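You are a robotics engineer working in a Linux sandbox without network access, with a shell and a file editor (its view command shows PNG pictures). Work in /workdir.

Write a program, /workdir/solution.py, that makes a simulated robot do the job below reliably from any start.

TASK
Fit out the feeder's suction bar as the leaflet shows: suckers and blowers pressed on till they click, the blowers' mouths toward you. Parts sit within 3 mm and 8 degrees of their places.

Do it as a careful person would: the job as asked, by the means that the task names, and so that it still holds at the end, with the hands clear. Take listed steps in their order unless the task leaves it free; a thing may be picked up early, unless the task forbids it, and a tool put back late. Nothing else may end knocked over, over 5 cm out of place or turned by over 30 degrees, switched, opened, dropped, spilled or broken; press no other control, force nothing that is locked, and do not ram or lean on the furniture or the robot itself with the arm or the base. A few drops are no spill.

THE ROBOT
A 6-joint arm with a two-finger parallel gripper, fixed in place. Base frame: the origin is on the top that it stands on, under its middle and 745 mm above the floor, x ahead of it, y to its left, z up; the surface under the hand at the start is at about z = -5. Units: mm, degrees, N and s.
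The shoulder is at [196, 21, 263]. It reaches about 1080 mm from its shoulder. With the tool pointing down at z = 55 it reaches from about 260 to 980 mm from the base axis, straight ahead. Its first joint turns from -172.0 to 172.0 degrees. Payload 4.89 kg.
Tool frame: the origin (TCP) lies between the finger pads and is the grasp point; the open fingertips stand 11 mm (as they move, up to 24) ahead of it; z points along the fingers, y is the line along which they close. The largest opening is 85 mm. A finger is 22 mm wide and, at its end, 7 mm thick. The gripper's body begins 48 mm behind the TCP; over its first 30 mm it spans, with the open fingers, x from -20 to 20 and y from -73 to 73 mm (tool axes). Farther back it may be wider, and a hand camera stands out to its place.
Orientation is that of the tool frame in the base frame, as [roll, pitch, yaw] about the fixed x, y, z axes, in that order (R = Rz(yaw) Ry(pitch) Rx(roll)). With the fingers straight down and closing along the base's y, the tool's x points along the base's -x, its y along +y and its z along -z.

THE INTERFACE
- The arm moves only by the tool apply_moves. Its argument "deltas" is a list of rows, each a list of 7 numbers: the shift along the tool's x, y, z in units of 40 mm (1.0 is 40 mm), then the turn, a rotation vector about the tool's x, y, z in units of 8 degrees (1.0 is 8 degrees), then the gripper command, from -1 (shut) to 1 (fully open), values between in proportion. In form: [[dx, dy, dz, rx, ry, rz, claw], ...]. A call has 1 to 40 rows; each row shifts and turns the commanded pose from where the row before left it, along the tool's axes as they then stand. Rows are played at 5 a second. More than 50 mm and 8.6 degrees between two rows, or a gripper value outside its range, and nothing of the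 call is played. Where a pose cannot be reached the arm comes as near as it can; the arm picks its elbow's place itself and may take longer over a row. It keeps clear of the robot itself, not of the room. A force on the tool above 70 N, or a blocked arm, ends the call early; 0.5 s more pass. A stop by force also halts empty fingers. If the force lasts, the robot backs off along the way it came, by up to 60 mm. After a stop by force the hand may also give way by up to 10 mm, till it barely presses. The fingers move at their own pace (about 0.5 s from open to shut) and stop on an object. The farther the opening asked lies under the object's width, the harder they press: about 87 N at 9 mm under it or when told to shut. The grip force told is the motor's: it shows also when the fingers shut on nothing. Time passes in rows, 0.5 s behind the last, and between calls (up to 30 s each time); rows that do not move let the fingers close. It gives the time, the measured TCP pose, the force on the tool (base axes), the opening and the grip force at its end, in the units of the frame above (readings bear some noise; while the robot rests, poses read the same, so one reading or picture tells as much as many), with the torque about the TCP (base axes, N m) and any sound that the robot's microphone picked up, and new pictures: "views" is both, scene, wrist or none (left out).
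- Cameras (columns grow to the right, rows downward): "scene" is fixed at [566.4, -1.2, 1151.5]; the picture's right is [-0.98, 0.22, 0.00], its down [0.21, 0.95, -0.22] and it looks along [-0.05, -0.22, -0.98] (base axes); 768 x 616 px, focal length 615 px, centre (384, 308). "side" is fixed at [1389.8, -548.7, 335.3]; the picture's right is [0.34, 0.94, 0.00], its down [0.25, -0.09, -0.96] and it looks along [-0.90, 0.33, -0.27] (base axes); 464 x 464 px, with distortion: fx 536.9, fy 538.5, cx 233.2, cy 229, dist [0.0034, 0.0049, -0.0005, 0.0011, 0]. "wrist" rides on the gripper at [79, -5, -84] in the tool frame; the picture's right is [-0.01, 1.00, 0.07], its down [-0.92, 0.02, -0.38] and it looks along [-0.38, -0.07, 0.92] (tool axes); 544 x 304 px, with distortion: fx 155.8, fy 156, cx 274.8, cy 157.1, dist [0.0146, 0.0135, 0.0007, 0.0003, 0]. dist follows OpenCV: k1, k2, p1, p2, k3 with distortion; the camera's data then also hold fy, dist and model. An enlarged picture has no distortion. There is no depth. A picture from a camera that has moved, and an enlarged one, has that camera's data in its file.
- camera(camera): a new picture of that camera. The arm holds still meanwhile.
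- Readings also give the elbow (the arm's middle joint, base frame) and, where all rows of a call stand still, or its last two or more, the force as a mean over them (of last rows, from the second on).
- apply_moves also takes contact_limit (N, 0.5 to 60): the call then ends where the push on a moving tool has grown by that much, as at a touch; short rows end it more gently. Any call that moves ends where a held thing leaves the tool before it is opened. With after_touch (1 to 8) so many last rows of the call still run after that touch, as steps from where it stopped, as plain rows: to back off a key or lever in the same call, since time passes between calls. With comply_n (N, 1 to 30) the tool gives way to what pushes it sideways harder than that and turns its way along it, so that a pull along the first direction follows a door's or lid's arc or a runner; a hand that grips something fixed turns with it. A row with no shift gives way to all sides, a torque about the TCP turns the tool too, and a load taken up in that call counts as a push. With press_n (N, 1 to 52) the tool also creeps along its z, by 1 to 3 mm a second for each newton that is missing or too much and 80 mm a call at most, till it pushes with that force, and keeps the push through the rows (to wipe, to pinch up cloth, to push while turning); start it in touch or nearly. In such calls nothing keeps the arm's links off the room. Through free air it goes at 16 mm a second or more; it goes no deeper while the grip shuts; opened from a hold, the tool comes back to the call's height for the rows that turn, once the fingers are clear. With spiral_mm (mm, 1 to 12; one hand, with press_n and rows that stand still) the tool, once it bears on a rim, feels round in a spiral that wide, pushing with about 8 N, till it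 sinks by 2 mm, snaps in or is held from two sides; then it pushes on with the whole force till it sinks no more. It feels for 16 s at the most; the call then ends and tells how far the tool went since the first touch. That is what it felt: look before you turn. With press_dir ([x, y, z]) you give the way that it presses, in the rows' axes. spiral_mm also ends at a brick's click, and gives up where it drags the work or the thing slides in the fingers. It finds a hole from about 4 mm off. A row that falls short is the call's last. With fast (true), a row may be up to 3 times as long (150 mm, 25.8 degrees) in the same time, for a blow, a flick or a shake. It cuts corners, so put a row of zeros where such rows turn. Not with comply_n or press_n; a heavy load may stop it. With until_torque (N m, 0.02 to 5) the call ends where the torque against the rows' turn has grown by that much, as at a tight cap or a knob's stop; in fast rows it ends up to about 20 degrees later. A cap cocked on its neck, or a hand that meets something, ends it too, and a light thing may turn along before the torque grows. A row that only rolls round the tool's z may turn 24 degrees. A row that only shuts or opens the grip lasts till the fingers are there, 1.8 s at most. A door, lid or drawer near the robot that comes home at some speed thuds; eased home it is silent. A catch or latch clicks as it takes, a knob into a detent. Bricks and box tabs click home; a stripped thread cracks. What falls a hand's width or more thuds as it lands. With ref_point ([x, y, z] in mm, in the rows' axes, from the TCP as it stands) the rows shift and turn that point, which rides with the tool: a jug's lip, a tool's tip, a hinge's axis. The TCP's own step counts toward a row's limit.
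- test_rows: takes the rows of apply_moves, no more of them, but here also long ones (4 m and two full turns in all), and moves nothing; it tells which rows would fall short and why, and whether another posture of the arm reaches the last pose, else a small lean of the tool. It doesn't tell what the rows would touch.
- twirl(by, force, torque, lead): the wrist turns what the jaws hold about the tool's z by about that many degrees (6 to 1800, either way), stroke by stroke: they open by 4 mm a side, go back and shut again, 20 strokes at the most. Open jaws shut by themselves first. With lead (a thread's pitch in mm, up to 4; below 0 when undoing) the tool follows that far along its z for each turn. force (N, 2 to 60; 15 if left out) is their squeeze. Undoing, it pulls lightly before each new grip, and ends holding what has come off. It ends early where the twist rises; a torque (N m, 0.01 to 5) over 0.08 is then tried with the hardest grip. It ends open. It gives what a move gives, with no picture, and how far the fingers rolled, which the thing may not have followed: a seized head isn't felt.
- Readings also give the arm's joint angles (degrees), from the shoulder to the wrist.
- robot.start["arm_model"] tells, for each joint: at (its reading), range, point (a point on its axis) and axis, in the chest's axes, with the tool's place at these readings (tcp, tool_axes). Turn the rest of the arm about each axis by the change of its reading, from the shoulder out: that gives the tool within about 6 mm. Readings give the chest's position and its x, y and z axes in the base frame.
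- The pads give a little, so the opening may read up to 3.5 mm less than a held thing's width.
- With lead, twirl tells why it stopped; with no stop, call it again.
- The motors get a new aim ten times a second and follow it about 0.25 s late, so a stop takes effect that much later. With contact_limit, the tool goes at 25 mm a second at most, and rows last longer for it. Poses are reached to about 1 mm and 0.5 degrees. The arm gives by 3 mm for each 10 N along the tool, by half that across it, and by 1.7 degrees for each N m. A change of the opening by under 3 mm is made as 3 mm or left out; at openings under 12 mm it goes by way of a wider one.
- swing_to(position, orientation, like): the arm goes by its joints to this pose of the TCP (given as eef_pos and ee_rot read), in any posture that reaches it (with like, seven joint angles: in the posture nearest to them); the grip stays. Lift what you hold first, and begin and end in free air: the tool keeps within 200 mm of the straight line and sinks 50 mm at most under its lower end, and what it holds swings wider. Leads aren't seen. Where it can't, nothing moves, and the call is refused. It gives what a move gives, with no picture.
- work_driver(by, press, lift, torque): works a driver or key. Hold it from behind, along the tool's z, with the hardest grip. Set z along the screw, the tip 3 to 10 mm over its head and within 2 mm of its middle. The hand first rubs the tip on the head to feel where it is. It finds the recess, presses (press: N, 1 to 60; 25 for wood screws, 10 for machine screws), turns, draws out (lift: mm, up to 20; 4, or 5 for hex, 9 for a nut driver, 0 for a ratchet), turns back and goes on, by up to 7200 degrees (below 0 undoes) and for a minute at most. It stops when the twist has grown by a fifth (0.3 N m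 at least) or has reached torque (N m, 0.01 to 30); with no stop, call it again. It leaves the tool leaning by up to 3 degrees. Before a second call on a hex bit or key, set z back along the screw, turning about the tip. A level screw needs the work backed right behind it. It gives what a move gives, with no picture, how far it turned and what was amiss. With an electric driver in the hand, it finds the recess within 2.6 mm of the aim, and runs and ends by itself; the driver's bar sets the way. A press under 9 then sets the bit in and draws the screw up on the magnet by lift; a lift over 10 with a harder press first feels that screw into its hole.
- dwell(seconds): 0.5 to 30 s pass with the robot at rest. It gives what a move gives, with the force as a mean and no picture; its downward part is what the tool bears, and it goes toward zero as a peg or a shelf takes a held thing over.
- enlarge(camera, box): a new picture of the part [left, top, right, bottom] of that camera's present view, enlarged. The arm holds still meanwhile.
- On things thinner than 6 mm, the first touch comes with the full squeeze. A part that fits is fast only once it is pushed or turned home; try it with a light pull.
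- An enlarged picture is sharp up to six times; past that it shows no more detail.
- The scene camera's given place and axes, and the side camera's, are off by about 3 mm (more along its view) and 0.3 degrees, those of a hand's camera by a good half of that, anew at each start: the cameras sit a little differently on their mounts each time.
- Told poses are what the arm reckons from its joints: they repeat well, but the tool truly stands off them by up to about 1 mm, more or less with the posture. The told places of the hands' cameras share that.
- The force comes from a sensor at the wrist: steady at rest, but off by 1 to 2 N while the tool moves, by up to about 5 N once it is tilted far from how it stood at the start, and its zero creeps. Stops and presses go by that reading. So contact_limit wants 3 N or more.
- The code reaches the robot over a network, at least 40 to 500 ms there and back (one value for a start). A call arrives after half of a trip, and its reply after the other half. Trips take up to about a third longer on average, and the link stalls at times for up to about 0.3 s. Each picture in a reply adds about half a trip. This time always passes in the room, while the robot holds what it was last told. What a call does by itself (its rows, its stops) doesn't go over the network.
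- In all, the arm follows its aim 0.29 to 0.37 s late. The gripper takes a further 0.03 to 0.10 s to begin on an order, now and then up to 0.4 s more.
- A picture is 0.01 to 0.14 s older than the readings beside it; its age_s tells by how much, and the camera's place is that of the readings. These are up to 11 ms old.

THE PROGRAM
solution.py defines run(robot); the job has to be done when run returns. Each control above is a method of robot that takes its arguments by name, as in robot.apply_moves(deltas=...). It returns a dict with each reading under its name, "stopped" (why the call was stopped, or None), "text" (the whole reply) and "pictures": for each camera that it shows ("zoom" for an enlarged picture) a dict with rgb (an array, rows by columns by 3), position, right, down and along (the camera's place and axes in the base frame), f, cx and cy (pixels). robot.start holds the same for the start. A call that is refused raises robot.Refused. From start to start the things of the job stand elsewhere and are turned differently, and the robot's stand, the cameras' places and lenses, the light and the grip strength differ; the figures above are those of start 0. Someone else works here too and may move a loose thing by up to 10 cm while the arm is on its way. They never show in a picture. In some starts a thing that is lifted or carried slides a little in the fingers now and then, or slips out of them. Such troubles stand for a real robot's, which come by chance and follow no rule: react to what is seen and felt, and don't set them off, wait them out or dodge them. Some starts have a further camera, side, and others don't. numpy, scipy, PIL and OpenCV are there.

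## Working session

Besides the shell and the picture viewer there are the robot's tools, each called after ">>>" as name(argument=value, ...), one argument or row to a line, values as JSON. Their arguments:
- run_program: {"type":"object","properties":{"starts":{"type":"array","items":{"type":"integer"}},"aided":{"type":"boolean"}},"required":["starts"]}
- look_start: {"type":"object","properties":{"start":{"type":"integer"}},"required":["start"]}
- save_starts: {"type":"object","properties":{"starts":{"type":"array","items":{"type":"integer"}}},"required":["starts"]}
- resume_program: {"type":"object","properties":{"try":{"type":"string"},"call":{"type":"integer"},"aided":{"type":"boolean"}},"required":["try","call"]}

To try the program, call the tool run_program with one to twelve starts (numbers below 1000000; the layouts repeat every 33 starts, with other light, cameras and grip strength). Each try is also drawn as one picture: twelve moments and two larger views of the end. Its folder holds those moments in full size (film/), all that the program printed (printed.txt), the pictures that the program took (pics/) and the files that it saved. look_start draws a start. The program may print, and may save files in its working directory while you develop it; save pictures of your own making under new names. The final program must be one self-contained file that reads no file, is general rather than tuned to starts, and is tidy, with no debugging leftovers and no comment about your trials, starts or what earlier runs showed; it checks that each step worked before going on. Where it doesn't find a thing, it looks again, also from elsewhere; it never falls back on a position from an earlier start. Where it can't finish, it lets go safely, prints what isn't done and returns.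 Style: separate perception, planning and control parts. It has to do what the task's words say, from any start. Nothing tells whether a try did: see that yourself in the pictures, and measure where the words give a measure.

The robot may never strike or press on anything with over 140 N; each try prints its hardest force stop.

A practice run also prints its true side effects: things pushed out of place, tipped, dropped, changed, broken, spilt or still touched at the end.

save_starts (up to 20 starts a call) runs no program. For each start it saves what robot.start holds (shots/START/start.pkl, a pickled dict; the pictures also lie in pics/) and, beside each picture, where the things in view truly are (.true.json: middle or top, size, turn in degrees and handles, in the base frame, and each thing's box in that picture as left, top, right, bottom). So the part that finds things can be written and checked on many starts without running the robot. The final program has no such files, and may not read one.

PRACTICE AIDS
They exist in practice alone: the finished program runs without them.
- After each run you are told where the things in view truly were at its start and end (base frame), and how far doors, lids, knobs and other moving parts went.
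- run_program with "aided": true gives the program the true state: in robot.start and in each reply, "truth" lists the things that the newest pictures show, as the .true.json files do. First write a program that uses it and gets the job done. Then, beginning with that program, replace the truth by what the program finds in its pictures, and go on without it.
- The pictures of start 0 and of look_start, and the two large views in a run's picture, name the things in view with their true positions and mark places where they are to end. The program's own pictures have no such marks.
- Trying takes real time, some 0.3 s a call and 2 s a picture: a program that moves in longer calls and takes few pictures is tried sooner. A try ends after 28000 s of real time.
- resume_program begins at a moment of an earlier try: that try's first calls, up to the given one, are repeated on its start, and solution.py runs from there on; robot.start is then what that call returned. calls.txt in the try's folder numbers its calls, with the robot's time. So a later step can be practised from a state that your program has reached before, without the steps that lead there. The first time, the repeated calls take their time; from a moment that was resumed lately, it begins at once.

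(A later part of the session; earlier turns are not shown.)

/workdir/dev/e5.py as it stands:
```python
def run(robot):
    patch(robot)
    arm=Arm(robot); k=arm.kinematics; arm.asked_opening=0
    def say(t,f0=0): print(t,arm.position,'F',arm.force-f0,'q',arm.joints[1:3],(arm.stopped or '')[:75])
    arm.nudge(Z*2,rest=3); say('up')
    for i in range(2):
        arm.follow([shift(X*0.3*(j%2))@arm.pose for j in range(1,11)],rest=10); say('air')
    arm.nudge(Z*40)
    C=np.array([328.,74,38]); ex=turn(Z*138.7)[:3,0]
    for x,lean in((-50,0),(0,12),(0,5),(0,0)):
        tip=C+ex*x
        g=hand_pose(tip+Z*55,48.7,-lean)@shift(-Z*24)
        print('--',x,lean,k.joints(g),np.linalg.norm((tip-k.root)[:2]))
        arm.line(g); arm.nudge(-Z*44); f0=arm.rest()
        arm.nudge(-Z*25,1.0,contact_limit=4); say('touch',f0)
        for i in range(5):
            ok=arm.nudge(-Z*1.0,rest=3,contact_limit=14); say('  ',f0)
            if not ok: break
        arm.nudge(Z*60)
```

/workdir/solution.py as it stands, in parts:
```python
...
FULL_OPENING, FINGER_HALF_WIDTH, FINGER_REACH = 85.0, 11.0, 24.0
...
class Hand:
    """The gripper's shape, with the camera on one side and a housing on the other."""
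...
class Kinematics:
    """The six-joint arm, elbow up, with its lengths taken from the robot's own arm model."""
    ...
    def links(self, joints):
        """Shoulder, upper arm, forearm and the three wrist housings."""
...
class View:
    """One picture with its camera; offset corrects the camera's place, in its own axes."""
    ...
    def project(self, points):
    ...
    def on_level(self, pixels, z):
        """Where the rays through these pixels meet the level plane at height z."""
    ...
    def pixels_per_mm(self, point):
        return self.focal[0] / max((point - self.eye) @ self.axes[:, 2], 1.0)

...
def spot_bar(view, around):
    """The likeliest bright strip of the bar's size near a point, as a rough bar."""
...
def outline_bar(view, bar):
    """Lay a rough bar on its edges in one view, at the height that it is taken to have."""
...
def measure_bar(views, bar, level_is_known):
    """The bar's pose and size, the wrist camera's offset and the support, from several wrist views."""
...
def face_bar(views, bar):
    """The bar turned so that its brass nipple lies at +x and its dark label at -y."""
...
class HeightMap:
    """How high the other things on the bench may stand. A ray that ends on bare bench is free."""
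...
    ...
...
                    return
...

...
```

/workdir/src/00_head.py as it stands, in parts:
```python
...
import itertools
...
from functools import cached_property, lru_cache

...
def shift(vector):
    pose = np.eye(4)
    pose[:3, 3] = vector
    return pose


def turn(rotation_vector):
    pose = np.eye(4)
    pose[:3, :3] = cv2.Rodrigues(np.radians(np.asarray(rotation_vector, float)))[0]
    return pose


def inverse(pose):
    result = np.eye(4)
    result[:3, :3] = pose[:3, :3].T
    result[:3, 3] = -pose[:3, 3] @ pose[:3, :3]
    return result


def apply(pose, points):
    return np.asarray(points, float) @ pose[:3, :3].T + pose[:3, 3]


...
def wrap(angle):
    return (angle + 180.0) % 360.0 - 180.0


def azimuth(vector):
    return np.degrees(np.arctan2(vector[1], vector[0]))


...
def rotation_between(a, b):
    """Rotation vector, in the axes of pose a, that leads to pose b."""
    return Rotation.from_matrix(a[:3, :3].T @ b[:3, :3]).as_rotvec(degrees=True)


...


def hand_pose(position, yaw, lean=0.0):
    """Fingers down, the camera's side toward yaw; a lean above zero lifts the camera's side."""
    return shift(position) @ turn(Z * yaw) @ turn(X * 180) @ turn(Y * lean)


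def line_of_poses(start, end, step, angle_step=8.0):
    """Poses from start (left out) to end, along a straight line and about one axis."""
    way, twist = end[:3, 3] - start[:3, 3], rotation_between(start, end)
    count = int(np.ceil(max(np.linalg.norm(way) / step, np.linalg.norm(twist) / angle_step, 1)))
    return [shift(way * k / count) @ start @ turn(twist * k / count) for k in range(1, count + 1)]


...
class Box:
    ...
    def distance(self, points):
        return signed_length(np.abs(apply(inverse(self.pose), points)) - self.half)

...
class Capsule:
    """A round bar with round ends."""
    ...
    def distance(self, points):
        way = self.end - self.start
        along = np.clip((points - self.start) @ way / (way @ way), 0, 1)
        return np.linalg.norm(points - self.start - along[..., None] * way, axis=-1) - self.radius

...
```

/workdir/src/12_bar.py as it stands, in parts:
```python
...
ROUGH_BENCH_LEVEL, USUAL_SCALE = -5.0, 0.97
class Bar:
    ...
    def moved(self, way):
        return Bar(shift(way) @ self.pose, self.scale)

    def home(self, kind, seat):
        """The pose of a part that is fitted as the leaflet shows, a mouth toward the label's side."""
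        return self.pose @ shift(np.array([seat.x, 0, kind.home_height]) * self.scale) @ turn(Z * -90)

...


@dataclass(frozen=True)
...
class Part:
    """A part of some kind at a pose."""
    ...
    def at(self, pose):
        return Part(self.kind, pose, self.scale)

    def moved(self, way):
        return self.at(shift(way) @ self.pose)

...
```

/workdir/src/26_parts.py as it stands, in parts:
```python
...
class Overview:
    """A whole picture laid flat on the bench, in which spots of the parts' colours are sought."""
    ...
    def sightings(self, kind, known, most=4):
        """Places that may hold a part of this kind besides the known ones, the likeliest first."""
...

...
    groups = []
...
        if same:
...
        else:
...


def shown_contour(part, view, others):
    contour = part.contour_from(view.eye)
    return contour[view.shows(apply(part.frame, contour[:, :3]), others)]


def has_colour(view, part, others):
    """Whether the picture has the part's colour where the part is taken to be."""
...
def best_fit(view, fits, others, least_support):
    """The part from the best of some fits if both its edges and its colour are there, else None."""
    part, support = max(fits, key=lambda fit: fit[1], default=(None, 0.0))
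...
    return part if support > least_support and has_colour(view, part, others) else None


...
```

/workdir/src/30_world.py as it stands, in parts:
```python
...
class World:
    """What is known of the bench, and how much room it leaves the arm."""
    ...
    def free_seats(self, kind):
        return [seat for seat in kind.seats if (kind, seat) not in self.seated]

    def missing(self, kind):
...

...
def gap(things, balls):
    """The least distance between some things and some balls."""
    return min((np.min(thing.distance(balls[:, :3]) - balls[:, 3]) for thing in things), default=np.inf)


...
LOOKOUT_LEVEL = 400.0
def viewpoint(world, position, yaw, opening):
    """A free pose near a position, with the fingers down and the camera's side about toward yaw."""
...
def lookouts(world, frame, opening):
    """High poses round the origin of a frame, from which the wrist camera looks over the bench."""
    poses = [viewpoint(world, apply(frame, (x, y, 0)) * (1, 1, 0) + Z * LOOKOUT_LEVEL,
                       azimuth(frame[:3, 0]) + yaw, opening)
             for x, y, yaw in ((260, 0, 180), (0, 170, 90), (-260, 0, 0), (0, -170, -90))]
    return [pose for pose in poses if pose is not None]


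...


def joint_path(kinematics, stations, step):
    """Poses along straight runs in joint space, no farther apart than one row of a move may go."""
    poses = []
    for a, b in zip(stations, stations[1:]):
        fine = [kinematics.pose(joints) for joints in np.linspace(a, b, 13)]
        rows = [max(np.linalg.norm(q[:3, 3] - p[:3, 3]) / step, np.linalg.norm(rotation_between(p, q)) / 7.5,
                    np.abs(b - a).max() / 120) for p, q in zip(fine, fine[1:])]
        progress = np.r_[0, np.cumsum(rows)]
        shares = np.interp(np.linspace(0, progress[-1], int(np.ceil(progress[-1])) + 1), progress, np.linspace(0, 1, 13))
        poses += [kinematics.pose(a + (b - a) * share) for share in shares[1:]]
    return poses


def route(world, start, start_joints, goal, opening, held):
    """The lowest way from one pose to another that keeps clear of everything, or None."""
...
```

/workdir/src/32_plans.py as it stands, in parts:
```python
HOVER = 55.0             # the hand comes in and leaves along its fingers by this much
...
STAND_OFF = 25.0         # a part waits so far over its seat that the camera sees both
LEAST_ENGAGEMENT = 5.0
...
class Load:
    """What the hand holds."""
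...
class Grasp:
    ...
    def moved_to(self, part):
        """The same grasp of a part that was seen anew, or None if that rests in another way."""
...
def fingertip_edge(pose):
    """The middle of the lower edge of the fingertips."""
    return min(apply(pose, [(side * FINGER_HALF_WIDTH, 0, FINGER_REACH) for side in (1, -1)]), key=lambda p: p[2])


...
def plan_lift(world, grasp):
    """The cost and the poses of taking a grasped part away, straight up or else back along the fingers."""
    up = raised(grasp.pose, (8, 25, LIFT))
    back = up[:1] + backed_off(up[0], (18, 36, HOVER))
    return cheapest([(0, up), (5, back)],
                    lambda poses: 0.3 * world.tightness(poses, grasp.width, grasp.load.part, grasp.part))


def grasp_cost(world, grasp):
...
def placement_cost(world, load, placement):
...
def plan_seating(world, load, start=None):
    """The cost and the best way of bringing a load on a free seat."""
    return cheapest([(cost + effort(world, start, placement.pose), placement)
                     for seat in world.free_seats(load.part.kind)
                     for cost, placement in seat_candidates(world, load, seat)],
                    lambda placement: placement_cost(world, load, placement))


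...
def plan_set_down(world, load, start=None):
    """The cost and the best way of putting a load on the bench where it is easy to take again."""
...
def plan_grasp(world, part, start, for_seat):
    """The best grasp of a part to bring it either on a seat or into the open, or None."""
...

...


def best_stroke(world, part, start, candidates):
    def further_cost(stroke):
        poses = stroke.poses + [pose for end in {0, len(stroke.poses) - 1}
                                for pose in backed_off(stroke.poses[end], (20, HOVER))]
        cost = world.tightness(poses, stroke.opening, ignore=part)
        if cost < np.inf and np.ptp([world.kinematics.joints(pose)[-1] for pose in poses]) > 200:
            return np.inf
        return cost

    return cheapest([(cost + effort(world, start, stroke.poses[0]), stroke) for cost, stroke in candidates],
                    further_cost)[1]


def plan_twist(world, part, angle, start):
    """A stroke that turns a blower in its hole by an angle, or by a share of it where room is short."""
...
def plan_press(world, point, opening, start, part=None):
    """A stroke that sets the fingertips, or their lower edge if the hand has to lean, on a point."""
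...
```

```bash
cd /workdir && cat > src/40_arm.py <<'EOF'
# ======================================================================================
# Control
# ======================================================================================

TRAVEL_OPENING = 30.0
SQUEEZE = 6.0            # the fingers are asked to shut this far under a part's width
LIGHT_TOUCH, FIRM_TOUCH, HARDEST_PRESS = 5.0, 10.0, 58.0
SIDEWAYS_STIFFNESS = 6.0
HEIGHT_TOLERANCE, MOUTH_TOLERANCE = 1.6, 3.0


class Setback(Exception):
    """A step did not work out."""


class Arm:
    """Moves the hand and keeps the latest readings."""
    SHIFT_UNIT, TURN_UNIT, MOST_ROWS = 40.0, 8.0, 40

    def __init__(self, robot):
        self.robot = robot
        self.asked_opening = FULL_OPENING
        self.load = None
        self.clicks = 0
        self._read(robot.start)
        picture = robot.start["pictures"]["wrist"]
        camera = shift(picture["position"])
        camera[:3, :3] = View(picture).axes
        self.world = World(Kinematics(robot.start), Hand(inverse(self.pose) @ camera))

    def _read(self, reply):
        self.pose = shift(reply["eef_pos"])
        self.pose[:3, :3] = Rotation.from_euler("xyz", reply["ee_rot"], degrees=True).as_matrix()
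        self.position = self.pose[:3, 3]
        self.joints = np.array(reply["joint angles"], float)[Kinematics.MOVING]
        self.force = np.array(reply.get("mean force", reply["wrist_force"]), float)
        self.opening, self.grip_force, self.stopped = reply["opening"], reply["gripper_force"], reply["stopped"]
        sounds = [line for line in reply["text"].splitlines() if line.startswith("heard")]
        self.clicks += any(word in line for line in sounds for word in ("snap", "click"))
        NOW[0] = reply['t']  #DEV
        if sounds or (self.stopped and 'as much as' not in self.stopped): log('   !!', sounds, (self.stopped or '')[:90])  #DEV

    def follow(self, poses, rest=0, **options):
        """Go through these poses, then rest for some rows. Returns whether nothing stopped the arm."""
        rows = [np.r_[apply(inverse(a), b[:3, 3]) / self.SHIFT_UNIT, rotation_between(a, b) / self.TURN_UNIT]
                for a, b in zip([self.pose] + poses, poses)] + [np.zeros(6)] * rest
        rows = np.c_[rows, np.full(len(rows), 2 * self.asked_opening / FULL_OPENING - 1)].tolist()
        for first in range(0, len(rows), self.MOST_ROWS):
            try:
                self._read(self.robot.apply_moves(deltas=rows[first:first + self.MOST_ROWS], **options))
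            except self.robot.Refused as refusal:
                raise Setback(f"a move was refused: {refusal}") from refusal
            if self.stopped:
                return False
        return True

    def line(self, goal, step=20.0, **options):
        return self.follow(line_of_poses(self.pose, goal, step), **options)

    def nudge(self, way, step=20.0, **options):
        return self.line(shift(way) @ self.pose, step, **options)

    def withdraw(self):
        self.line(self.pose @ shift(-Z * HOVER), 12)

    def distance_to(self, pose):
        return np.linalg.norm(pose[:3, 3] - self.position)

    def settle(self, goal):
        """Take out what the joints' friction leaves between the hand and a nearby goal."""
        for _ in range(3):
            if self.distance_to(goal) < 0.3 or not self.line(goal, contact_limit=LIGHT_TOUCH):
                return

    def travel(self, goal, opening=None):
        """Go to a pose by a way that is clear, an empty hand taking on some opening meanwhile."""
        if opening is not None:
            self.asked_opening = float(opening)
        held, span = (self.load.part, self.load.width) if self.load else (None, self.asked_opening)
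        poses = route(self.world, self.pose, self.joints, goal, span, held)
        if poses is None:
            raise Setback("there is no clear way for the arm")
        if not self.follow(poses):
            raise Setback(self.stopped)
        if self.distance_to(goal) > 5:
            raise Setback("the arm fell short of its goal")

    def rest(self):
        """Stand still for a moment; returns the mean force."""
        self.follow([], rest=3)
        return self.force

    def set_opening(self, opening):
        self.asked_opening = float(np.clip(opening, 0, FULL_OPENING))
        self.follow([], rest=3)

    def feels(self, load):
        """Whether the fingers press on something that can be this load. Rubber gives way to them."""
        return self.grip_force > 1.5 and (load.part.kind.soft or abs(self.opening - load.width) < 4)


class Cameras:
    """Takes pictures and applies the corrections found for the cameras' places."""

    def __init__(self, robot, arm):
        self.robot, self.arm, self.world = robot, arm, arm.world
        self.offsets = {"scene": np.zeros(3), "wrist": np.zeros(3)}

    def _view(self, camera, picture):
        blockers = Hand.blockers(self.arm.pose, self.arm.opening)
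        if camera == "scene":
            blockers += self.world.kinematics.links(self.arm.joints)
            blockers.append(Capsule(apply(self.arm.pose, -Z * 120), apply(self.arm.pose, self.world.hand.eye), 50))
        return View(picture, self.offsets[camera], blockers)

    def _geometry(self, camera):
        """The camera as it stands now, without a new picture."""
        picture = dict(self.robot.start["pictures"][camera])
        if camera == "wrist":
            pose = self.arm.pose @ self.world.hand.camera_pose
            picture.update(zip(("right", "down", "along", "position"), pose[:3].T))
        return self._view(camera, picture)

    def look(self, camera):
        return self._view(camera, self.robot.camera(camera=camera)["pictures"][camera])

    def zoom(self, camera, point, radius):
        """An enlarged view that takes in a radius around a point, as far as the camera sees it."""
        view = self._geometry(camera)
        half = view.size * np.clip(radius * view.pixels_per_mm(point) / view.size.min(), 0.5 / 7, 0.5)
        middle = np.clip(view.project(point) + 0.5, half, view.size - half)
        reply = self.robot.enlarge(camera=camera, box=np.r_[middle - half, middle + half].tolist())
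        TRUTH[:] = reply.get('truth') or []  #DEV
        return self._view(camera, reply["pictures"]["zoom"])


EOF
cat > src/42_scout.py <<'EOF'
class Scout:
    """Takes the cameras to where they see, and enters what they find in the world."""

    def __init__(self, arm, cameras):
        self.arm, self.cameras, self.world = arm, cameras, arm.world
        self.false_leads = []    # places where a closer look showed no part

    def survey(self):
        """Find the bar, the parts and whatever else stands on the bench."""
        arm, world = self.arm, self.world
        arm.asked_opening = TRAVEL_OPENING
        arm.nudge(Z * max(LOOKOUT_LEVEL - arm.position[2], 0), 30)
        world.bar = self._find_bar()
        views = {"scene": [], "wrist": []}
        for _ in self._tour([None] + lookouts(world, world.bar.pose, TRAVEL_OPENING)):
            for camera, taken in views.items():
                taken.append(self.cameras.look(camera))
        self._draw_map(views)
        self._measure_bar()
        self._align_scene_camera(views["scene"])
        self.take_stock(LEAFLET_ORDER)
        self._draw_map(views)

    def _tour(self, poses):
        """Go to each of some poses that can be reached; None stands for the present one."""
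        for pose in poses:
            try:
                if pose is not None:
                    self.arm.travel(pose, TRAVEL_OPENING)
            except Setback:
                log('   tour: skipped a pose', pose[:3, 3], self.arm.position)  #DEV
                continue
            yield pose

    def _draw_map(self, views):
        world = self.world
        world.height_map = HeightMap(views["scene"] + views["wrist"], world.bar, world.loose, world.kinematics.root)

    def _find_bar(self):
        scene = self.cameras.look("scene")
        middle = scene.on_level(scene.centre, ROUGH_BENCH_LEVEL)
        for _ in self._tour([None] + lookouts(self.world, shift(middle) @ turn(Z * azimuth(middle)), TRAVEL_OPENING)):
            for camera in ("scene", "wrist"):
                rough = spot_bar(self.cameras.look(camera), middle)
                bar, support = outline_bar(self.cameras.zoom(camera, rough.centre, 200), rough)
                log('bar', camera, bar.centre, 'scale %.3f support %.2f' % (bar.scale, support))  #DEV
                if support > 0.5:
                    return bar
        raise Setback("the suction bar was not found")

    def _measure_bar(self):
        """Look at the bar from both sides and feel its height. That also calibrates the wrist camera."""
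        world, bar = self.world, self.world.bar
        poses = [viewpoint(world, apply(bar.pose, (x, 0, 115)), azimuth(bar.pose[:3, 0]) + yaw, TRAVEL_OPENING)
                 for x, yaw in ((-80, 90), (80, 90), (80, -90), (-80, -90))]
        views = [self.cameras.zoom("wrist", bar.centre, 105) for _ in self._tour(p for p in poses if p is not None)]
        if len(views) < 2:
            raise Setback("the wrist camera cannot get near the bar")
        centre = np.median([outline_bar(view, bar)[0].centre for view in views], 0)
        world.bar, _, support = measure_bar(views, bar.moved(centre - bar.centre), level_is_known=False)
        log('bar seen', len(views), world.bar.centre, 'scale %.3f support %.2f' % (world.bar.scale, support))  #DEV
        if support < 0.4:
            raise Setback("the suction bar does not look as expected")
        bar = world.bar.moved(Z * (self._feel_bar_level() - world.bar.centre[2]))
        bar, offset, _ = measure_bar(views, bar, level_is_known=True)
        self.cameras.offsets["wrist"] += offset
        world.bar = face_bar(views, bar)
        log('bar felt', bar.centre, 'yaw %.1f scale %.3f support %.2f' % (azimuth(world.bar.pose[:3, 0]), bar.scale, _), offset)  #DEV

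    def _feel_bar_level(self):
        arm = self.arm
        stroke = plan_press(self.world, self.world.bar.centre + Z * 12, 0, arm.pose)
        if stroke is None:
            raise Setback("the bar is out of reach")
        arm.travel(shift(Z * 35) @ stroke.poses[0], 0)
        touched = (arm.line(stroke.poses[0], 5, contact_limit=LIGHT_TOUCH)
                   and not arm.nudge(Z * -25, 1.5, contact_limit=LIGHT_TOUCH))
        level = fingertip_edge(arm.pose)[2]
        arm.nudge(Z * 60)
        if not touched:
            raise Setback("the bar was not felt where it was seen")
        return level

    def _align_scene_camera(self, views):
        """Shift the scene camera so that it sees the bar where the wrist camera does."""
        bar = self.world.bar
        seen, support = max((outline_bar(view, bar) for view in views), key=lambda fit: fit[1])
        log('scene offset', bar.centre - seen.centre, 'support %.2f' % support)  #DEV
        if support > 0.4:
            self.cameras.offsets["scene"] += (bar.centre - seen.centre) @ views[0].axes
            for view in views:
                view.eye += bar.centre - seen.centre

    def take_stock(self, kinds):
        """Look for the missing parts of some kinds: from several places high up, then from close by."""
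        world, leads = self.world, []
        kinds = sorted(kinds, key=lambda kind: kind.colour == "steel")     # the least telling colour last
        for _ in self._tour(lookouts(world, world.bar.pose, TRAVEL_OPENING)):
            for camera in ("scene", "wrist"):
                overview = Overview(self.cameras.look(camera), world.bar)
                for kind in kinds:
                    for spot in overview.sightings(kind, world.parts()) if world.missing(kind) else ():
                        leads.append((kind, spot))
                        self._follow_lead(camera, kind, spot)
                if not any(world.missing(kind) for kind in kinds):
                    return
        for kind, spot in likeliest_leads(leads):
            if world.missing(kind) and gap(world.parts(), np.r_[spot, 8][None]) > 0:
                for _ in self._tour(close_viewpoints(world, spot, TRAVEL_OPENING)):
                    self._follow_lead("wrist", kind, spot, close=True)

    def _follow_lead(self, camera, kind, spot, close=False):
        world = self.world
        refuted = sum(other is kind and np.linalg.norm((place - spot)[:2]) < 20 for other, place in self.false_leads)
        if world.missing(kind) and (close or refuted < 2):
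            part = find_resting(self.cameras.zoom(camera, spot, 48), kind, spot, world.bar, world.parts())
            log('   lead', camera, kind.colour, spot[:2].round(), part and part.middle, err(part))  #DEV
            if part and gap(world.parts(), np.r_[part.middle, 2][None]) > 0:
                world.loose.append(part)

    def look_again(self, part):
        """A loose part as the wrist camera shows it now. Its close neighbours are brought up to date too."""
        world = self.world
        view = self.cameras.zoom("wrist", part.middle, 48)
        for old in [other for other in world.loose if other is not part and other.distance(part.middle) < 45] + [part]:
            new = find_resting(view, old.kind, old.middle, world.bar, world.parts(old))
            if new:
                world.loose[world.loose.index(old)] = new
        if new is None:
            world.loose.remove(part)
            self.false_leads.append((part.kind, part.middle))
            raise Setback(f"the {part.kind.name} is not where it was seen")
        log('   hover', new.middle, 'moved', new.middle - part.middle, err(new))  #DEV
        return new

    def look_at_load(self, seat=None):
        """Measure how the load sits in the hand. Returns how far a seat appears from its known place."""
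        arm, world = self.arm, self.world
        expected = arm.load.part.at(arm.pose @ arm.load.part.pose)
        view = self.cameras.zoom("wrist", expected.middle - Z * (20 if seat else 0), 55)
        part = find_held(view, expected, arm.pose, arm.opening)
        log('   load', err(part))  #DEV
        if part is None:
            raise Setback(f"the {expected.kind.name} does not show in the hand")
        arm.load = Load(part.at(inverse(arm.pose) @ part.pose), arm.load.width)
        return bar_offset(view, world.bar, seat, world.parts() + [part]) if seat else np.zeros(3)

    def inspect(self, kind, seat):
        """The part of some kind on a seat, or None. It is sought from here, then from above the seat."""
        world = self.world
        world.seated.pop((kind, seat), None)
        middle = Part(kind, world.bar.home(kind, seat), world.bar.scale).middle
        for _ in self._tour(itertools.chain([None], close_viewpoints(world, middle, TRAVEL_OPENING))):
            part = find_seated(self.cameras.zoom("wrist", middle, 40), kind, seat, world.bar, world.parts())
            if part:
                world.seated[kind, seat] = part
                return part
        return None


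EOF
cat > src/44_job.py <<'EOF'
class Fitter:
    """Does the handling, one checked step at a time."""
    MOST_STEPS = 30          # for the two parts of one kind

    def __init__(self, arm, scout):
        self.arm, self.scout, self.world = arm, scout, arm.world
        self.pressed = set()     # (kind, seat) of the parts that clicked or bore the hardest press
        self.misses = 0          # of the seat, with the present load

    def fit(self, kind):
        """Fit both parts of a kind. Each round does what the state of the work calls for."""
        for _ in range(self.MOST_STEPS):
            try:
                unfinished = [seat for seat in kind.seats if self.fault(kind, seat)]
                begun = [seat for seat in unfinished if (kind, seat) in self.world.seated]
                if self.arm.load:
                    self._deliver(kind)
                elif begun:
                    self._finish(kind, begun[0])
                elif unfinished:
                    self._fetch(kind)
                else:
                    return
            except Setback as setback:
                print(f"{kind.name}: {setback}")
        raise Setback(f"gave up on the {kind.name}s")

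    def fault(self, kind, seat):
        """What is still to be done for a part, or None."""
        part = self.world.seated.get((kind, seat))
        if part is None:
            return "put on"
        height, angle = self.world.bar.misfit(part, seat)
        if abs(angle) > MOUTH_TOLERANCE:
            return "turned"
        if height > HEIGHT_TOLERANCE or (kind.clicks and (kind, seat) not in self.pressed):
            return "pressed home"
        return None

    def _fetch(self, kind):
        """Take up a part of this kind, or a neighbour that is in its way."""
        arm, world = self.arm, self.world
        if not any(part.kind is kind for part in world.loose):
            self.scout.take_stock([kind])
        grasp = None
        for _ in range(5):
            grasp = grasp or choose_grasp(world, kind, arm.pose)
            if grasp is None:
                raise Setback("none is in sight and within reach")
            log('fetch', grasp.part.kind.colour, grasp.part.middle, 'tilt %.0f' % grasp.part.tilt, desc(grasp.pose, world.bar), 'w %.0f' % grasp.width)  #DEV
            arm.travel(grasp.hover, grasp.opening)
            planned, grasp = grasp, grasp.moved_to(self.scout.look_again(grasp.part))
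            if grasp is None or grasp_cost(world, grasp) == np.inf:
                grasp = None
            elif is_near(planned.pose, grasp.pose, 8):
                return self._grasp(grasp)
        raise Setback("no grasp stayed valid")

    def _grasp(self, grasp):
        arm, world = self.arm, self.world
        lift = plan_lift(world, grasp)[1]
        arm.line(grasp.pose @ shift(-Z * (HOVER - 15)))
        if arm.line(grasp.pose, 4, contact_limit=LIGHT_TOUCH):
            arm.settle(grasp.pose)
        elif arm.distance_to(grasp.pose) < 3:
            log('   touched early by', arm.position - grasp.pose[:3, 3])  #DEV
            arm.nudge(Z)
        else:
            log('   touched early by', arm.position - grasp.pose[:3, 3])  #DEV
            arm.line(grasp.hover)
            raise Setback("the fingers met something on the way in")
        astray = apply(inverse(arm.pose), grasp.pose[:3, 3]) * (1, 0, 1)
        load = Load(grasp.load.part.moved(astray), grasp.width)
        arm.set_opening(grasp.width - SQUEEZE)
        log('   grip %.1f of %.1f, %.0f N' % (arm.opening, grasp.width, arm.grip_force), arm.force)  #DEV
        if not arm.feels(load):
            arm.set_opening(grasp.opening)
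            arm.withdraw()
            raise Setback("the fingers did not get hold of it")
        arm.load, self.misses = load, 0
        world.loose.remove(grasp.part)
        arm.follow(lift)

    def _deliver(self, kind):
        """Bring the load on a seat if it is due and can go there, or else set it down in the open."""
        arm, world = self.arm, self.world
        if not arm.feels(arm.load):
            return self._note_loss()
        due = arm.load.part.kind is kind and self.misses < 3
        self.misses += 1
        placement = (due and plan_seating(world, arm.load, arm.pose)[1]) or plan_set_down(world, arm.load, arm.pose)[1]
        if placement is None:
            raise Setback("there is no place for what the hand holds")
        log('deliver', placement.seat.x if placement.seat else 'BENCH', desc(placement.pose, world.bar), 'descent %.1f' % placement.descent)  #DEV
        arm.travel(shift(Z * placement.descent) @ placement.pose)
        if placement.seat:
            self._put_on(placement)
        else:
            self._set_down(placement)

    def _note_loss(self):
        """The load is gone. It may have fallen on its seat; otherwise it will be sought on the bench."""
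        arm, kind = self.arm, self.arm.load.part.kind
        arm.load = None
        print(f"a {kind.name} slipped out of the fingers")
        for seat in self.world.free_seats(kind):
            if np.linalg.norm((self.world.bar.home(kind, seat)[:3, 3] - fingertip_edge(arm.pose))[:2]) < 30:
                self.scout.inspect(kind, seat)
        self.scout.take_stock([kind])

    def _aim(self, placement):
        """The hand's goal for a placement, corrected by how the load and the seat appear together."""
        arm, world = self.arm, self.world
        target = placement.pose @ arm.load.part.pose
        for _ in range(3):
            offset = self.scout.look_at_load(placement.seat)
            previous, placement = placement, replace(placement, pose=target @ inverse(arm.load.part.pose))
            log('   aim: bar', offset @ world.bar.pose[:3, :3], 'hand', apply(inverse(previous.pose), placement.pose[:3, 3]), rotation_between(previous.pose, placement.pose))  #DEV
            if is_near(previous.pose, placement.pose, 2.5):
                return shift(offset) @ placement.pose
            if placement_cost(world, arm.load, placement) == np.inf:
                break
            arm.line(shift(Z * placement.descent) @ placement.pose)
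        raise Setback("it has shifted in the fingers")

    def _put_on(self, placement):
        arm, seat, kind = self.arm, placement.seat, self.arm.load.part.kind
        goal, clicks = self._aim(placement), arm.clicks
        meeting = shift(Z * (placement.descent - STAND_OFF)) @ goal

        def is_engaged():
            log('   depth %.1f' % (meeting[2, 3] - arm.position[2]), 'side', (arm.position - goal[:3, 3])[:2], 'F', arm.force, 'grip %.1f %.0f' % (arm.opening, arm.grip_force))  #DEV
            return meeting[2, 3] - arm.position[2] > LEAST_ENGAGEMENT - 1.5

        if arm.line(shift(Z * 3) @ meeting, 5, contact_limit=LIGHT_TOUCH):
            arm.settle(shift(Z * 3) @ meeting)
        if arm.feels(arm.load):
            arm.line(goal, 2, contact_limit=FIRM_TOUCH)
        if arm.feels(arm.load) and not is_engaged() and arm.distance_to(meeting) < 4:
            log('   spiral')  #DEV
            arm.follow([], rest=3, press_n=FIRM_TOUCH, press_dir=(-arm.pose[2, :3]).tolist(), spiral_mm=3)
        if not is_engaged():
            arm.line(shift(Z * STAND_OFF) @ meeting, 8)
            raise Setback("it did not go on its seat")
        self._let_go(placement.opening)
        if arm.clicks > clicks:
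            self.pressed.add((kind, seat))
        self._check(kind, seat)

    def _set_down(self, placement):
        arm = self.arm
        arm.line(placement.pose, 4, contact_limit=LIGHT_TOUCH)
        part = arm.load.part.at(arm.pose @ arm.load.part.pose)
        self._let_go(placement.opening)
        self.world.loose.append(part)
        self.scout.look_again(part)

    def _let_go(self, opening):
        self.arm.set_opening(opening)
        self.arm.load = None
        self.arm.withdraw()

    def _check(self, kind, seat):
        if self.scout.inspect(kind, seat) is None:
            self.pressed.discard((kind, seat))
            raise Setback("it does not show on its seat")
        log('   seated: height %.1f angle %.1f' % self.world.bar.misfit(self.world.seated[kind, seat], seat), err(self.world.seated[kind, seat]))  #DEV

    def _finish(self, kind, seat):
        part = self.world.seated[kind, seat]
        if self.fault(kind, seat) == "turned":
            self._twist(part, self.world.bar.misfit(part, seat)[1])
        elif self._press(part):
            self.pressed.add((kind, seat))
        self._check(kind, seat)

    def _come_in(self, stroke, short):
        """Bring the hand to just short of a stroke's first pose."""
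        if stroke is None:
            raise Setback("there is no room for the hand at its seat")
        self.arm.travel(stroke.poses[0] @ shift(-Z * HOVER), stroke.opening)
        goal = shift(Z * short) @ stroke.poses[0]
        if not self.arm.line(goal, 5, contact_limit=LIGHT_TOUCH):
            self.arm.withdraw()
            raise Setback("the fingers met something over its seat")
        self.arm.settle(goal)

    def _twist(self, part, angle):
        arm = self.arm
        stroke = plan_twist(self.world, part, angle, arm.pose)
        log('twist %.0f' % angle, stroke and desc(stroke.poses[0], self.world.bar))  #DEV
        self._come_in(stroke, 0)
        arm.set_opening(part.width - SQUEEZE)
        arm.follow(stroke.poses[1:], contact_limit=2 * FIRM_TOUCH)
        log('   twisted, grip %.1f' % arm.opening, arm.force, arm.stopped)  #DEV
        self._let_go(stroke.opening)

    def _press(self, part):
        """Press a part down with the fingertips, harder step by step and without any push sideways.

        Returns whether it clicked or bore the whole force.
        """
        arm, kind = self.arm, part.kind
        opening = 0 if kind.has_mouth else max(part.width - 11, 2 * kind.seats[0].radius + 3)
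        stroke = plan_press(self.world, part.top, opening, arm.pose, part)
        log('press', stroke and desc(stroke.poses[0], self.world.bar))  #DEV
        self._come_in(stroke, 5)
        above, zero, clicks = arm.pose, arm.rest(), arm.clicks
        hardest, push, sunk = HARDEST_PRESS if kind.clicks else 2 * FIRM_TOUCH, np.zeros(3), np.zeros(3)
        arm.nudge(-Z * (kind.travel + 7), 2, contact_limit=LIGHT_TOUCH)
        _z = arm.position[2]  #DEV
        for _ in range(25):
            step = np.r_[push[:2] / SIDEWAYS_STIFFNESS, -1.8]
            if arm.clicks > clicks or push[2] > hardest or not arm.nudge(step, rest=2):
                break
            push, sunk = arm.force - zero, sunk + step
        log('   pressed', push, 'touch at %.1f, end %.1f' % (_z - above[2, 3] + 5, arm.position[2] - above[2, 3] + 5), 'side', (arm.position - above[:3, 3])[:2])  #DEV
        arm.nudge(-sunk, 5)
        arm.line(above @ shift(-Z * (HOVER - 5)), 12)
        return arm.clicks > clicks or push[2] > hardest

    def leave(self):
        """Put down whatever is still held, and take the hand away from the work."""
        arm, world = self.arm, self.world
        if arm.load:
            placement = plan_set_down(world, arm.load, arm.pose)[1]
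            with suppress(Setback):
                if placement:
                    arm.travel(shift(Z * placement.descent) @ placement.pose)
            arm.nudge(Z * (world.bar.bench_level - arm.position[2]), 4, contact_limit=LIGHT_TOUCH)
            self._let_go(arm.load.width + 8)
        clear = viewpoint(world, arm.position * (1, 1, 0) + Z * max(arm.position[2], 250),
                          azimuth(arm.pose[:3, 1]) + 90, arm.asked_opening)
        if clear is not None:
            arm.travel(clear)


def run(robot):
    arm = Arm(robot)
    scout = Scout(arm, Cameras(robot, arm))
    fitter = Fitter(arm, scout)
    try:
        scout.survey()
        for kind in LEAFLET_ORDER:
            fitter.fit(kind)
    except Setback as setback:
        print(f"stopping: {setback}")
    with suppress(Setback):
        fitter.leave()
    undone = [f"a {kind.name} is not {fitter.fault(kind, seat)}"
              for kind in LEAFLET_ORDER for seat in kind.seats if fitter.fault(kind, seat)]
    print("not done: " + "; ".join(undone) if undone else "the suction bar is fitted out")
EOF
python3 - <<'EOF'
p='/workdir/src/00_head.py'
s=open(p).read().replace('from dataclasses import dataclass\n','from contextlib import suppress\nfrom dataclasses import dataclass, replace\n')
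s=s.replace('''def hand_pose(''','''def is_near(a, b, limit):
    """Whether two poses differ by less than so many millimetres and degrees."""
    return max(np.linalg.norm(a[:3, 3] - b[:3, 3]), np.linalg.norm(rotation_between(a, b))) < limit


def hand_pose(''')
open(p,'w').write(s)
p='/workdir/src/12_bar.py'
s=open(p).read()
s=s.replace('''@ turn(Z * -90)

''','''@ turn(Z * -90)

    def misfit(self, part, seat):
        """How far a part on a seat has yet to go down, and by what angle it has yet to turn."""
        home = self.home(part.kind, seat)
        angle = wrap(azimuth(home[:3, 0]) - azimuth(part.pose[:3, 0]))
        return part.pose[2, 3] - home[2, 3], angle * part.kind.has_mouth

''',1)
open(p,'w').write(s)
p='/workdir/src/30_world.py'
s=open(p).read()
s=s.replace('''def joint_path(''','''def close_viewpoints(world, spot, opening):
    """Up to two poses from which the wrist camera sees a spot from close by, from different sides."""
    toward_robot = azimuth(world.kinematics.root - spot)
    poses = (viewpoint(world, spot + Z * 130, toward_robot + yaw, opening) for yaw in (50, -50, 130, -130))
    return itertools.islice((pose for pose in poses if pose is not None), 2)


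def joint_path(''')
s=s.replace("        return len(self.free_seats(kind)) - sum(part.kind is kind for part in self.loose)","        return len(self.free_seats(kind)) > sum(part.kind is kind for part in self.loose)")
open(p,'w').write(s)
p='/workdir/src/26_parts.py'
s=open(p).read()
s=s.replace('''def shown_contour(''','''def likeliest_leads(leads, most=8):
    """The distinct ones of some (kind, spot), those that came up most often first."""
    groups = []
    for kind, spot in leads:
        same = [group for group in groups if group[0][0] is kind and np.linalg.norm(group[0][1] - spot) < 20]
        if same:
            same[0].append((kind, spot))
        else:
            groups.append([(kind, spot)])
    return [group[0] for group in sorted(groups, key=len, reverse=True)[:most]]


def shown_contour(''')
s=s.replace("""    log('      fit', part and part.kind.colour, 'support %.2f' % support, part and (has_colour(view, part, others), part.middle, round(part.tilt)))  #DEV""","""    note_fit(view, part, support, others)  #DEV""")
open(p,'w').write(s)
p='/workdir/src/42_scout.py'
s=open(p).read()
s=s.replace("for kind, spot in likeliest_leads(leads):","for kind, spot in likeliest_leads([lead for lead in leads if world.missing(lead[0])]):")
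open(p,'w').write(s)
p='/workdir/src/32_plans.py'
s=open(p).read()
s=s.replace('''def best_stroke(''','''def choose_grasp(world, kind, start):
    """A grasp that brings a part of this kind on a seat, or at least into the open, or that takes
    a neighbour out of its way. None if there is no such grasp."""
    parts = sorted((part for part in world.loose if part.kind is kind), key=lambda part: part.distance(start[:3, 3]))
    neighbours = [other for part in parts for other in world.loose
                  if other.kind is not kind and other.distance(part.middle) < 50]
    options = [(part, True) for part in parts] + [(part, False) for part in parts + neighbours]
    return next(filter(None, (plan_grasp(world, part, start, for_seat) for part, for_seat in options)), None)


def best_stroke(''')
open(p,'w').write(s)
EOF
cat > dev/common.py <<'EOF'
import pickle, time, os
np.set_printoptions(precision=1,suppress=True,linewidth=190)
NOW=[0.0]; TRUTH=[]; _LOG=[]; _N=[0]; _CASES=[]
def log(*a):
    with open('log.txt','a') as f: print('%5.0f'%NOW[0],*a,file=f)
_print=print
def print(*a,**k):
    if 'file' not in k: log('PRINT',*a)
    _print(*a,**k)
def desc(pose,bar):
    return 'yaw %.0f lean %.0f'%(wrap(azimuth(pose[:3,1])+90-azimuth(bar.pose[:3,0])),np.degrees(np.arcsin(pose[2,0])))
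def err(part):
    if not part: return ''
    c=apply(part.frame,(8,0,10)) if part.kind.has_mouth else part.middle
    ts=[t for t in TRUTH if t['name']==part.kind.name]
    if not ts: return ''
    t=min(ts,key=lambda t:np.linalg.norm(c-t['centre']))
    return 'ERR %s tilt %.0f/%s'%(c-t['centre'],part.tilt,t['tilt'])+(' yaw %.0f/%s'%(azimuth(part.pose[:3,0]),t['yaw']) if part.kind.has_mouth else '')
def note_fit(view,part,support,others):
    _N[0]+=1
    im=np.ascontiguousarray(view.rgb[:,:,::-1]).copy()
    if part:
        for u,v in np.round(view.project(apply(part.frame,shown_contour(part,view,others)[:,:3]))).astype(int): im[v,u]=(0,255,0)
    cv2.putText(im,'%d %.2f'%(_N[0],support),(5,20),0,0.7,(0,255,255),2)
    cv2.imwrite('fit%03d.jpg'%_N[0],im)
    log('      fit%03d'%_N[0],part and part.kind.colour,'sup %.2f'%support,part and (bool(has_colour(view,part,others)),round(part.tilt)))
def _record(f):
    def g(view,*a):
        def enc(x):
            if isinstance(x,Part): return ('part',x.kind.name,x.pose,x.scale)
            if isinstance(x,Bar): return ('bar',x.pose,x.scale)
            if isinstance(x,Kind): return ('kind',x.name)
            if isinstance(x,Seat): return ('seat',x.x)
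            if isinstance(x,list): return [enc(y) for y in x]
            return x
        v={k:getattr(view,k) for k in('size','axes','eye','focal','centre','dist')}; v['png']=cv2.imencode('.png',view.rgb)[1]
        v['boxes']=[(b.pose,b.half) for b in view.blockers if isinstance(b,Box)]
        with open('cases.pkl','ab') as h: pickle.dump((f.__name__,_N[0]+1,v,[enc(x) for x in a],list(TRUTH)),h)
        return f(view,*a)
    return g
find_resting,find_held,find_seated,bar_offset=map(_record,(find_resting,find_held,find_seated,bar_offset))
def patch(robot):
    p=robot.start.setdefault('pictures',{})
    if 'wrist' not in p or 'scene' not in p:
        for c in('scene','wrist'):
            r=robot.camera(camera=c); p[c]=r['pictures'][c]
        if 'eef_pos' not in robot.start:
            r=robot.dwell(seconds=0.5)
            robot.start.update({k:v for k,v in r.items() if k!='pictures'})
EOF
cat > tools/build.sh <<'EOF'
#!/bin/bash
cd /workdir
if [ "$1" = final ]; then cat src/*.py | grep -v '#DEV' > solution.py; else cat src/*.py dev/common.py "$@" > solution.py; fi
python3 -m py_compile solution.py && wc -l solution.py
EOF
chmod +x tools/build.sh; tools/build.sh; sed -i 's/w=World(arm.kinematics,arm.hand)/w=arm.world/; s/arm.kinematics/w.kinematics/g' /tmp/t6.py
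```

```text
2069 solution.py
```

>>> run_program(
  starts=[0],
  aided=true,
)

```text
start 0: the program ran to its end; ended at 506 s after 337 calls; force stops 0; side effects: none; picture: runs/010_start0/film.png
truly, at the start (base frame, mm): long brass sleeve middle [531.0, -80.0, 8.0], turned -132.0 degrees; short steel sleeve middle [798.0, -338.0, 3.0], turned -162.0 degrees; long brass sleeve middle [112.0, -311.0, 8.0], turned 65.0 degrees; short steel sleeve middle [934.0, -396.0, 3.0], turned -165.0 degrees; big black sucker middle [629.0, -336.0, 6.0], turned -65.0 degrees; small blue sucker middle [488.0, -339.0, 6.0], turned 119.0 degrees; red blower middle [541.0, -192.0, 4.0], turned -31.0 degrees; big black sucker middle [336.0, -355.0, 6.0], turned 108.0 degrees; small blue sucker middle [366.0, -296.0, 6.0], turned -114.0 degrees; red blower middle [471.0, -104.0, 4.0], turned -9.0 degrees; drilled block middle [261.0, -407.0, 4.0], turned 148.0 degrees; feeder spares pack middle [77.0, -571.0, 25.0], turned -179.0 degrees
truly, at the end (base frame, mm): long brass sleeve middle [662.0, -248.0, 53.0], turned -147.0 degrees; short steel sleeve middle [563.0, -250.0, 49.0], turned -162.0 degrees; long brass sleeve middle [415.0, -253.0, 53.0], turned 110.0 degrees; short steel sleeve middle [514.0, -251.0, 49.0], turned 178.0 degrees; big black sucker middle [661.0, -248.0, 77.0], turned -51.0 degrees; small blue sucker middle [563.0, -250.0, 68.0], turned 103.0 degrees; red blower middle [612.0, -241.0, 51.0], turned -178.0 degrees; big black sucker middle [415.0, -253.0, 77.0], turned 123.0 degrees; small blue sucker middle [514.0, -251.0, 68.0], turned -93.0 degrees; red blower middle [464.0, -244.0, 52.0], turned -179.0 degrees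; drilled block middle [261.0, -407.0, 4.0], turned 148.0 degrees; spray bottle middle [791.0, -96.0, 130.0], turned 10.0 degrees; leaflet middle [666.0, -576.0, 129.0], turned -169.0 degrees
long brass sleeve: the long brass sleeve is not where it was seen
long brass sleeve: the long brass sleeve is not where it was seen
short steel sleeve: the short steel sleeve does not show in the hand
short steel sleeve: the short steel sleeve does not show in the hand
short steel sleeve: the short steel sleeve does not show in the hand
the suction bar is fitted out
```

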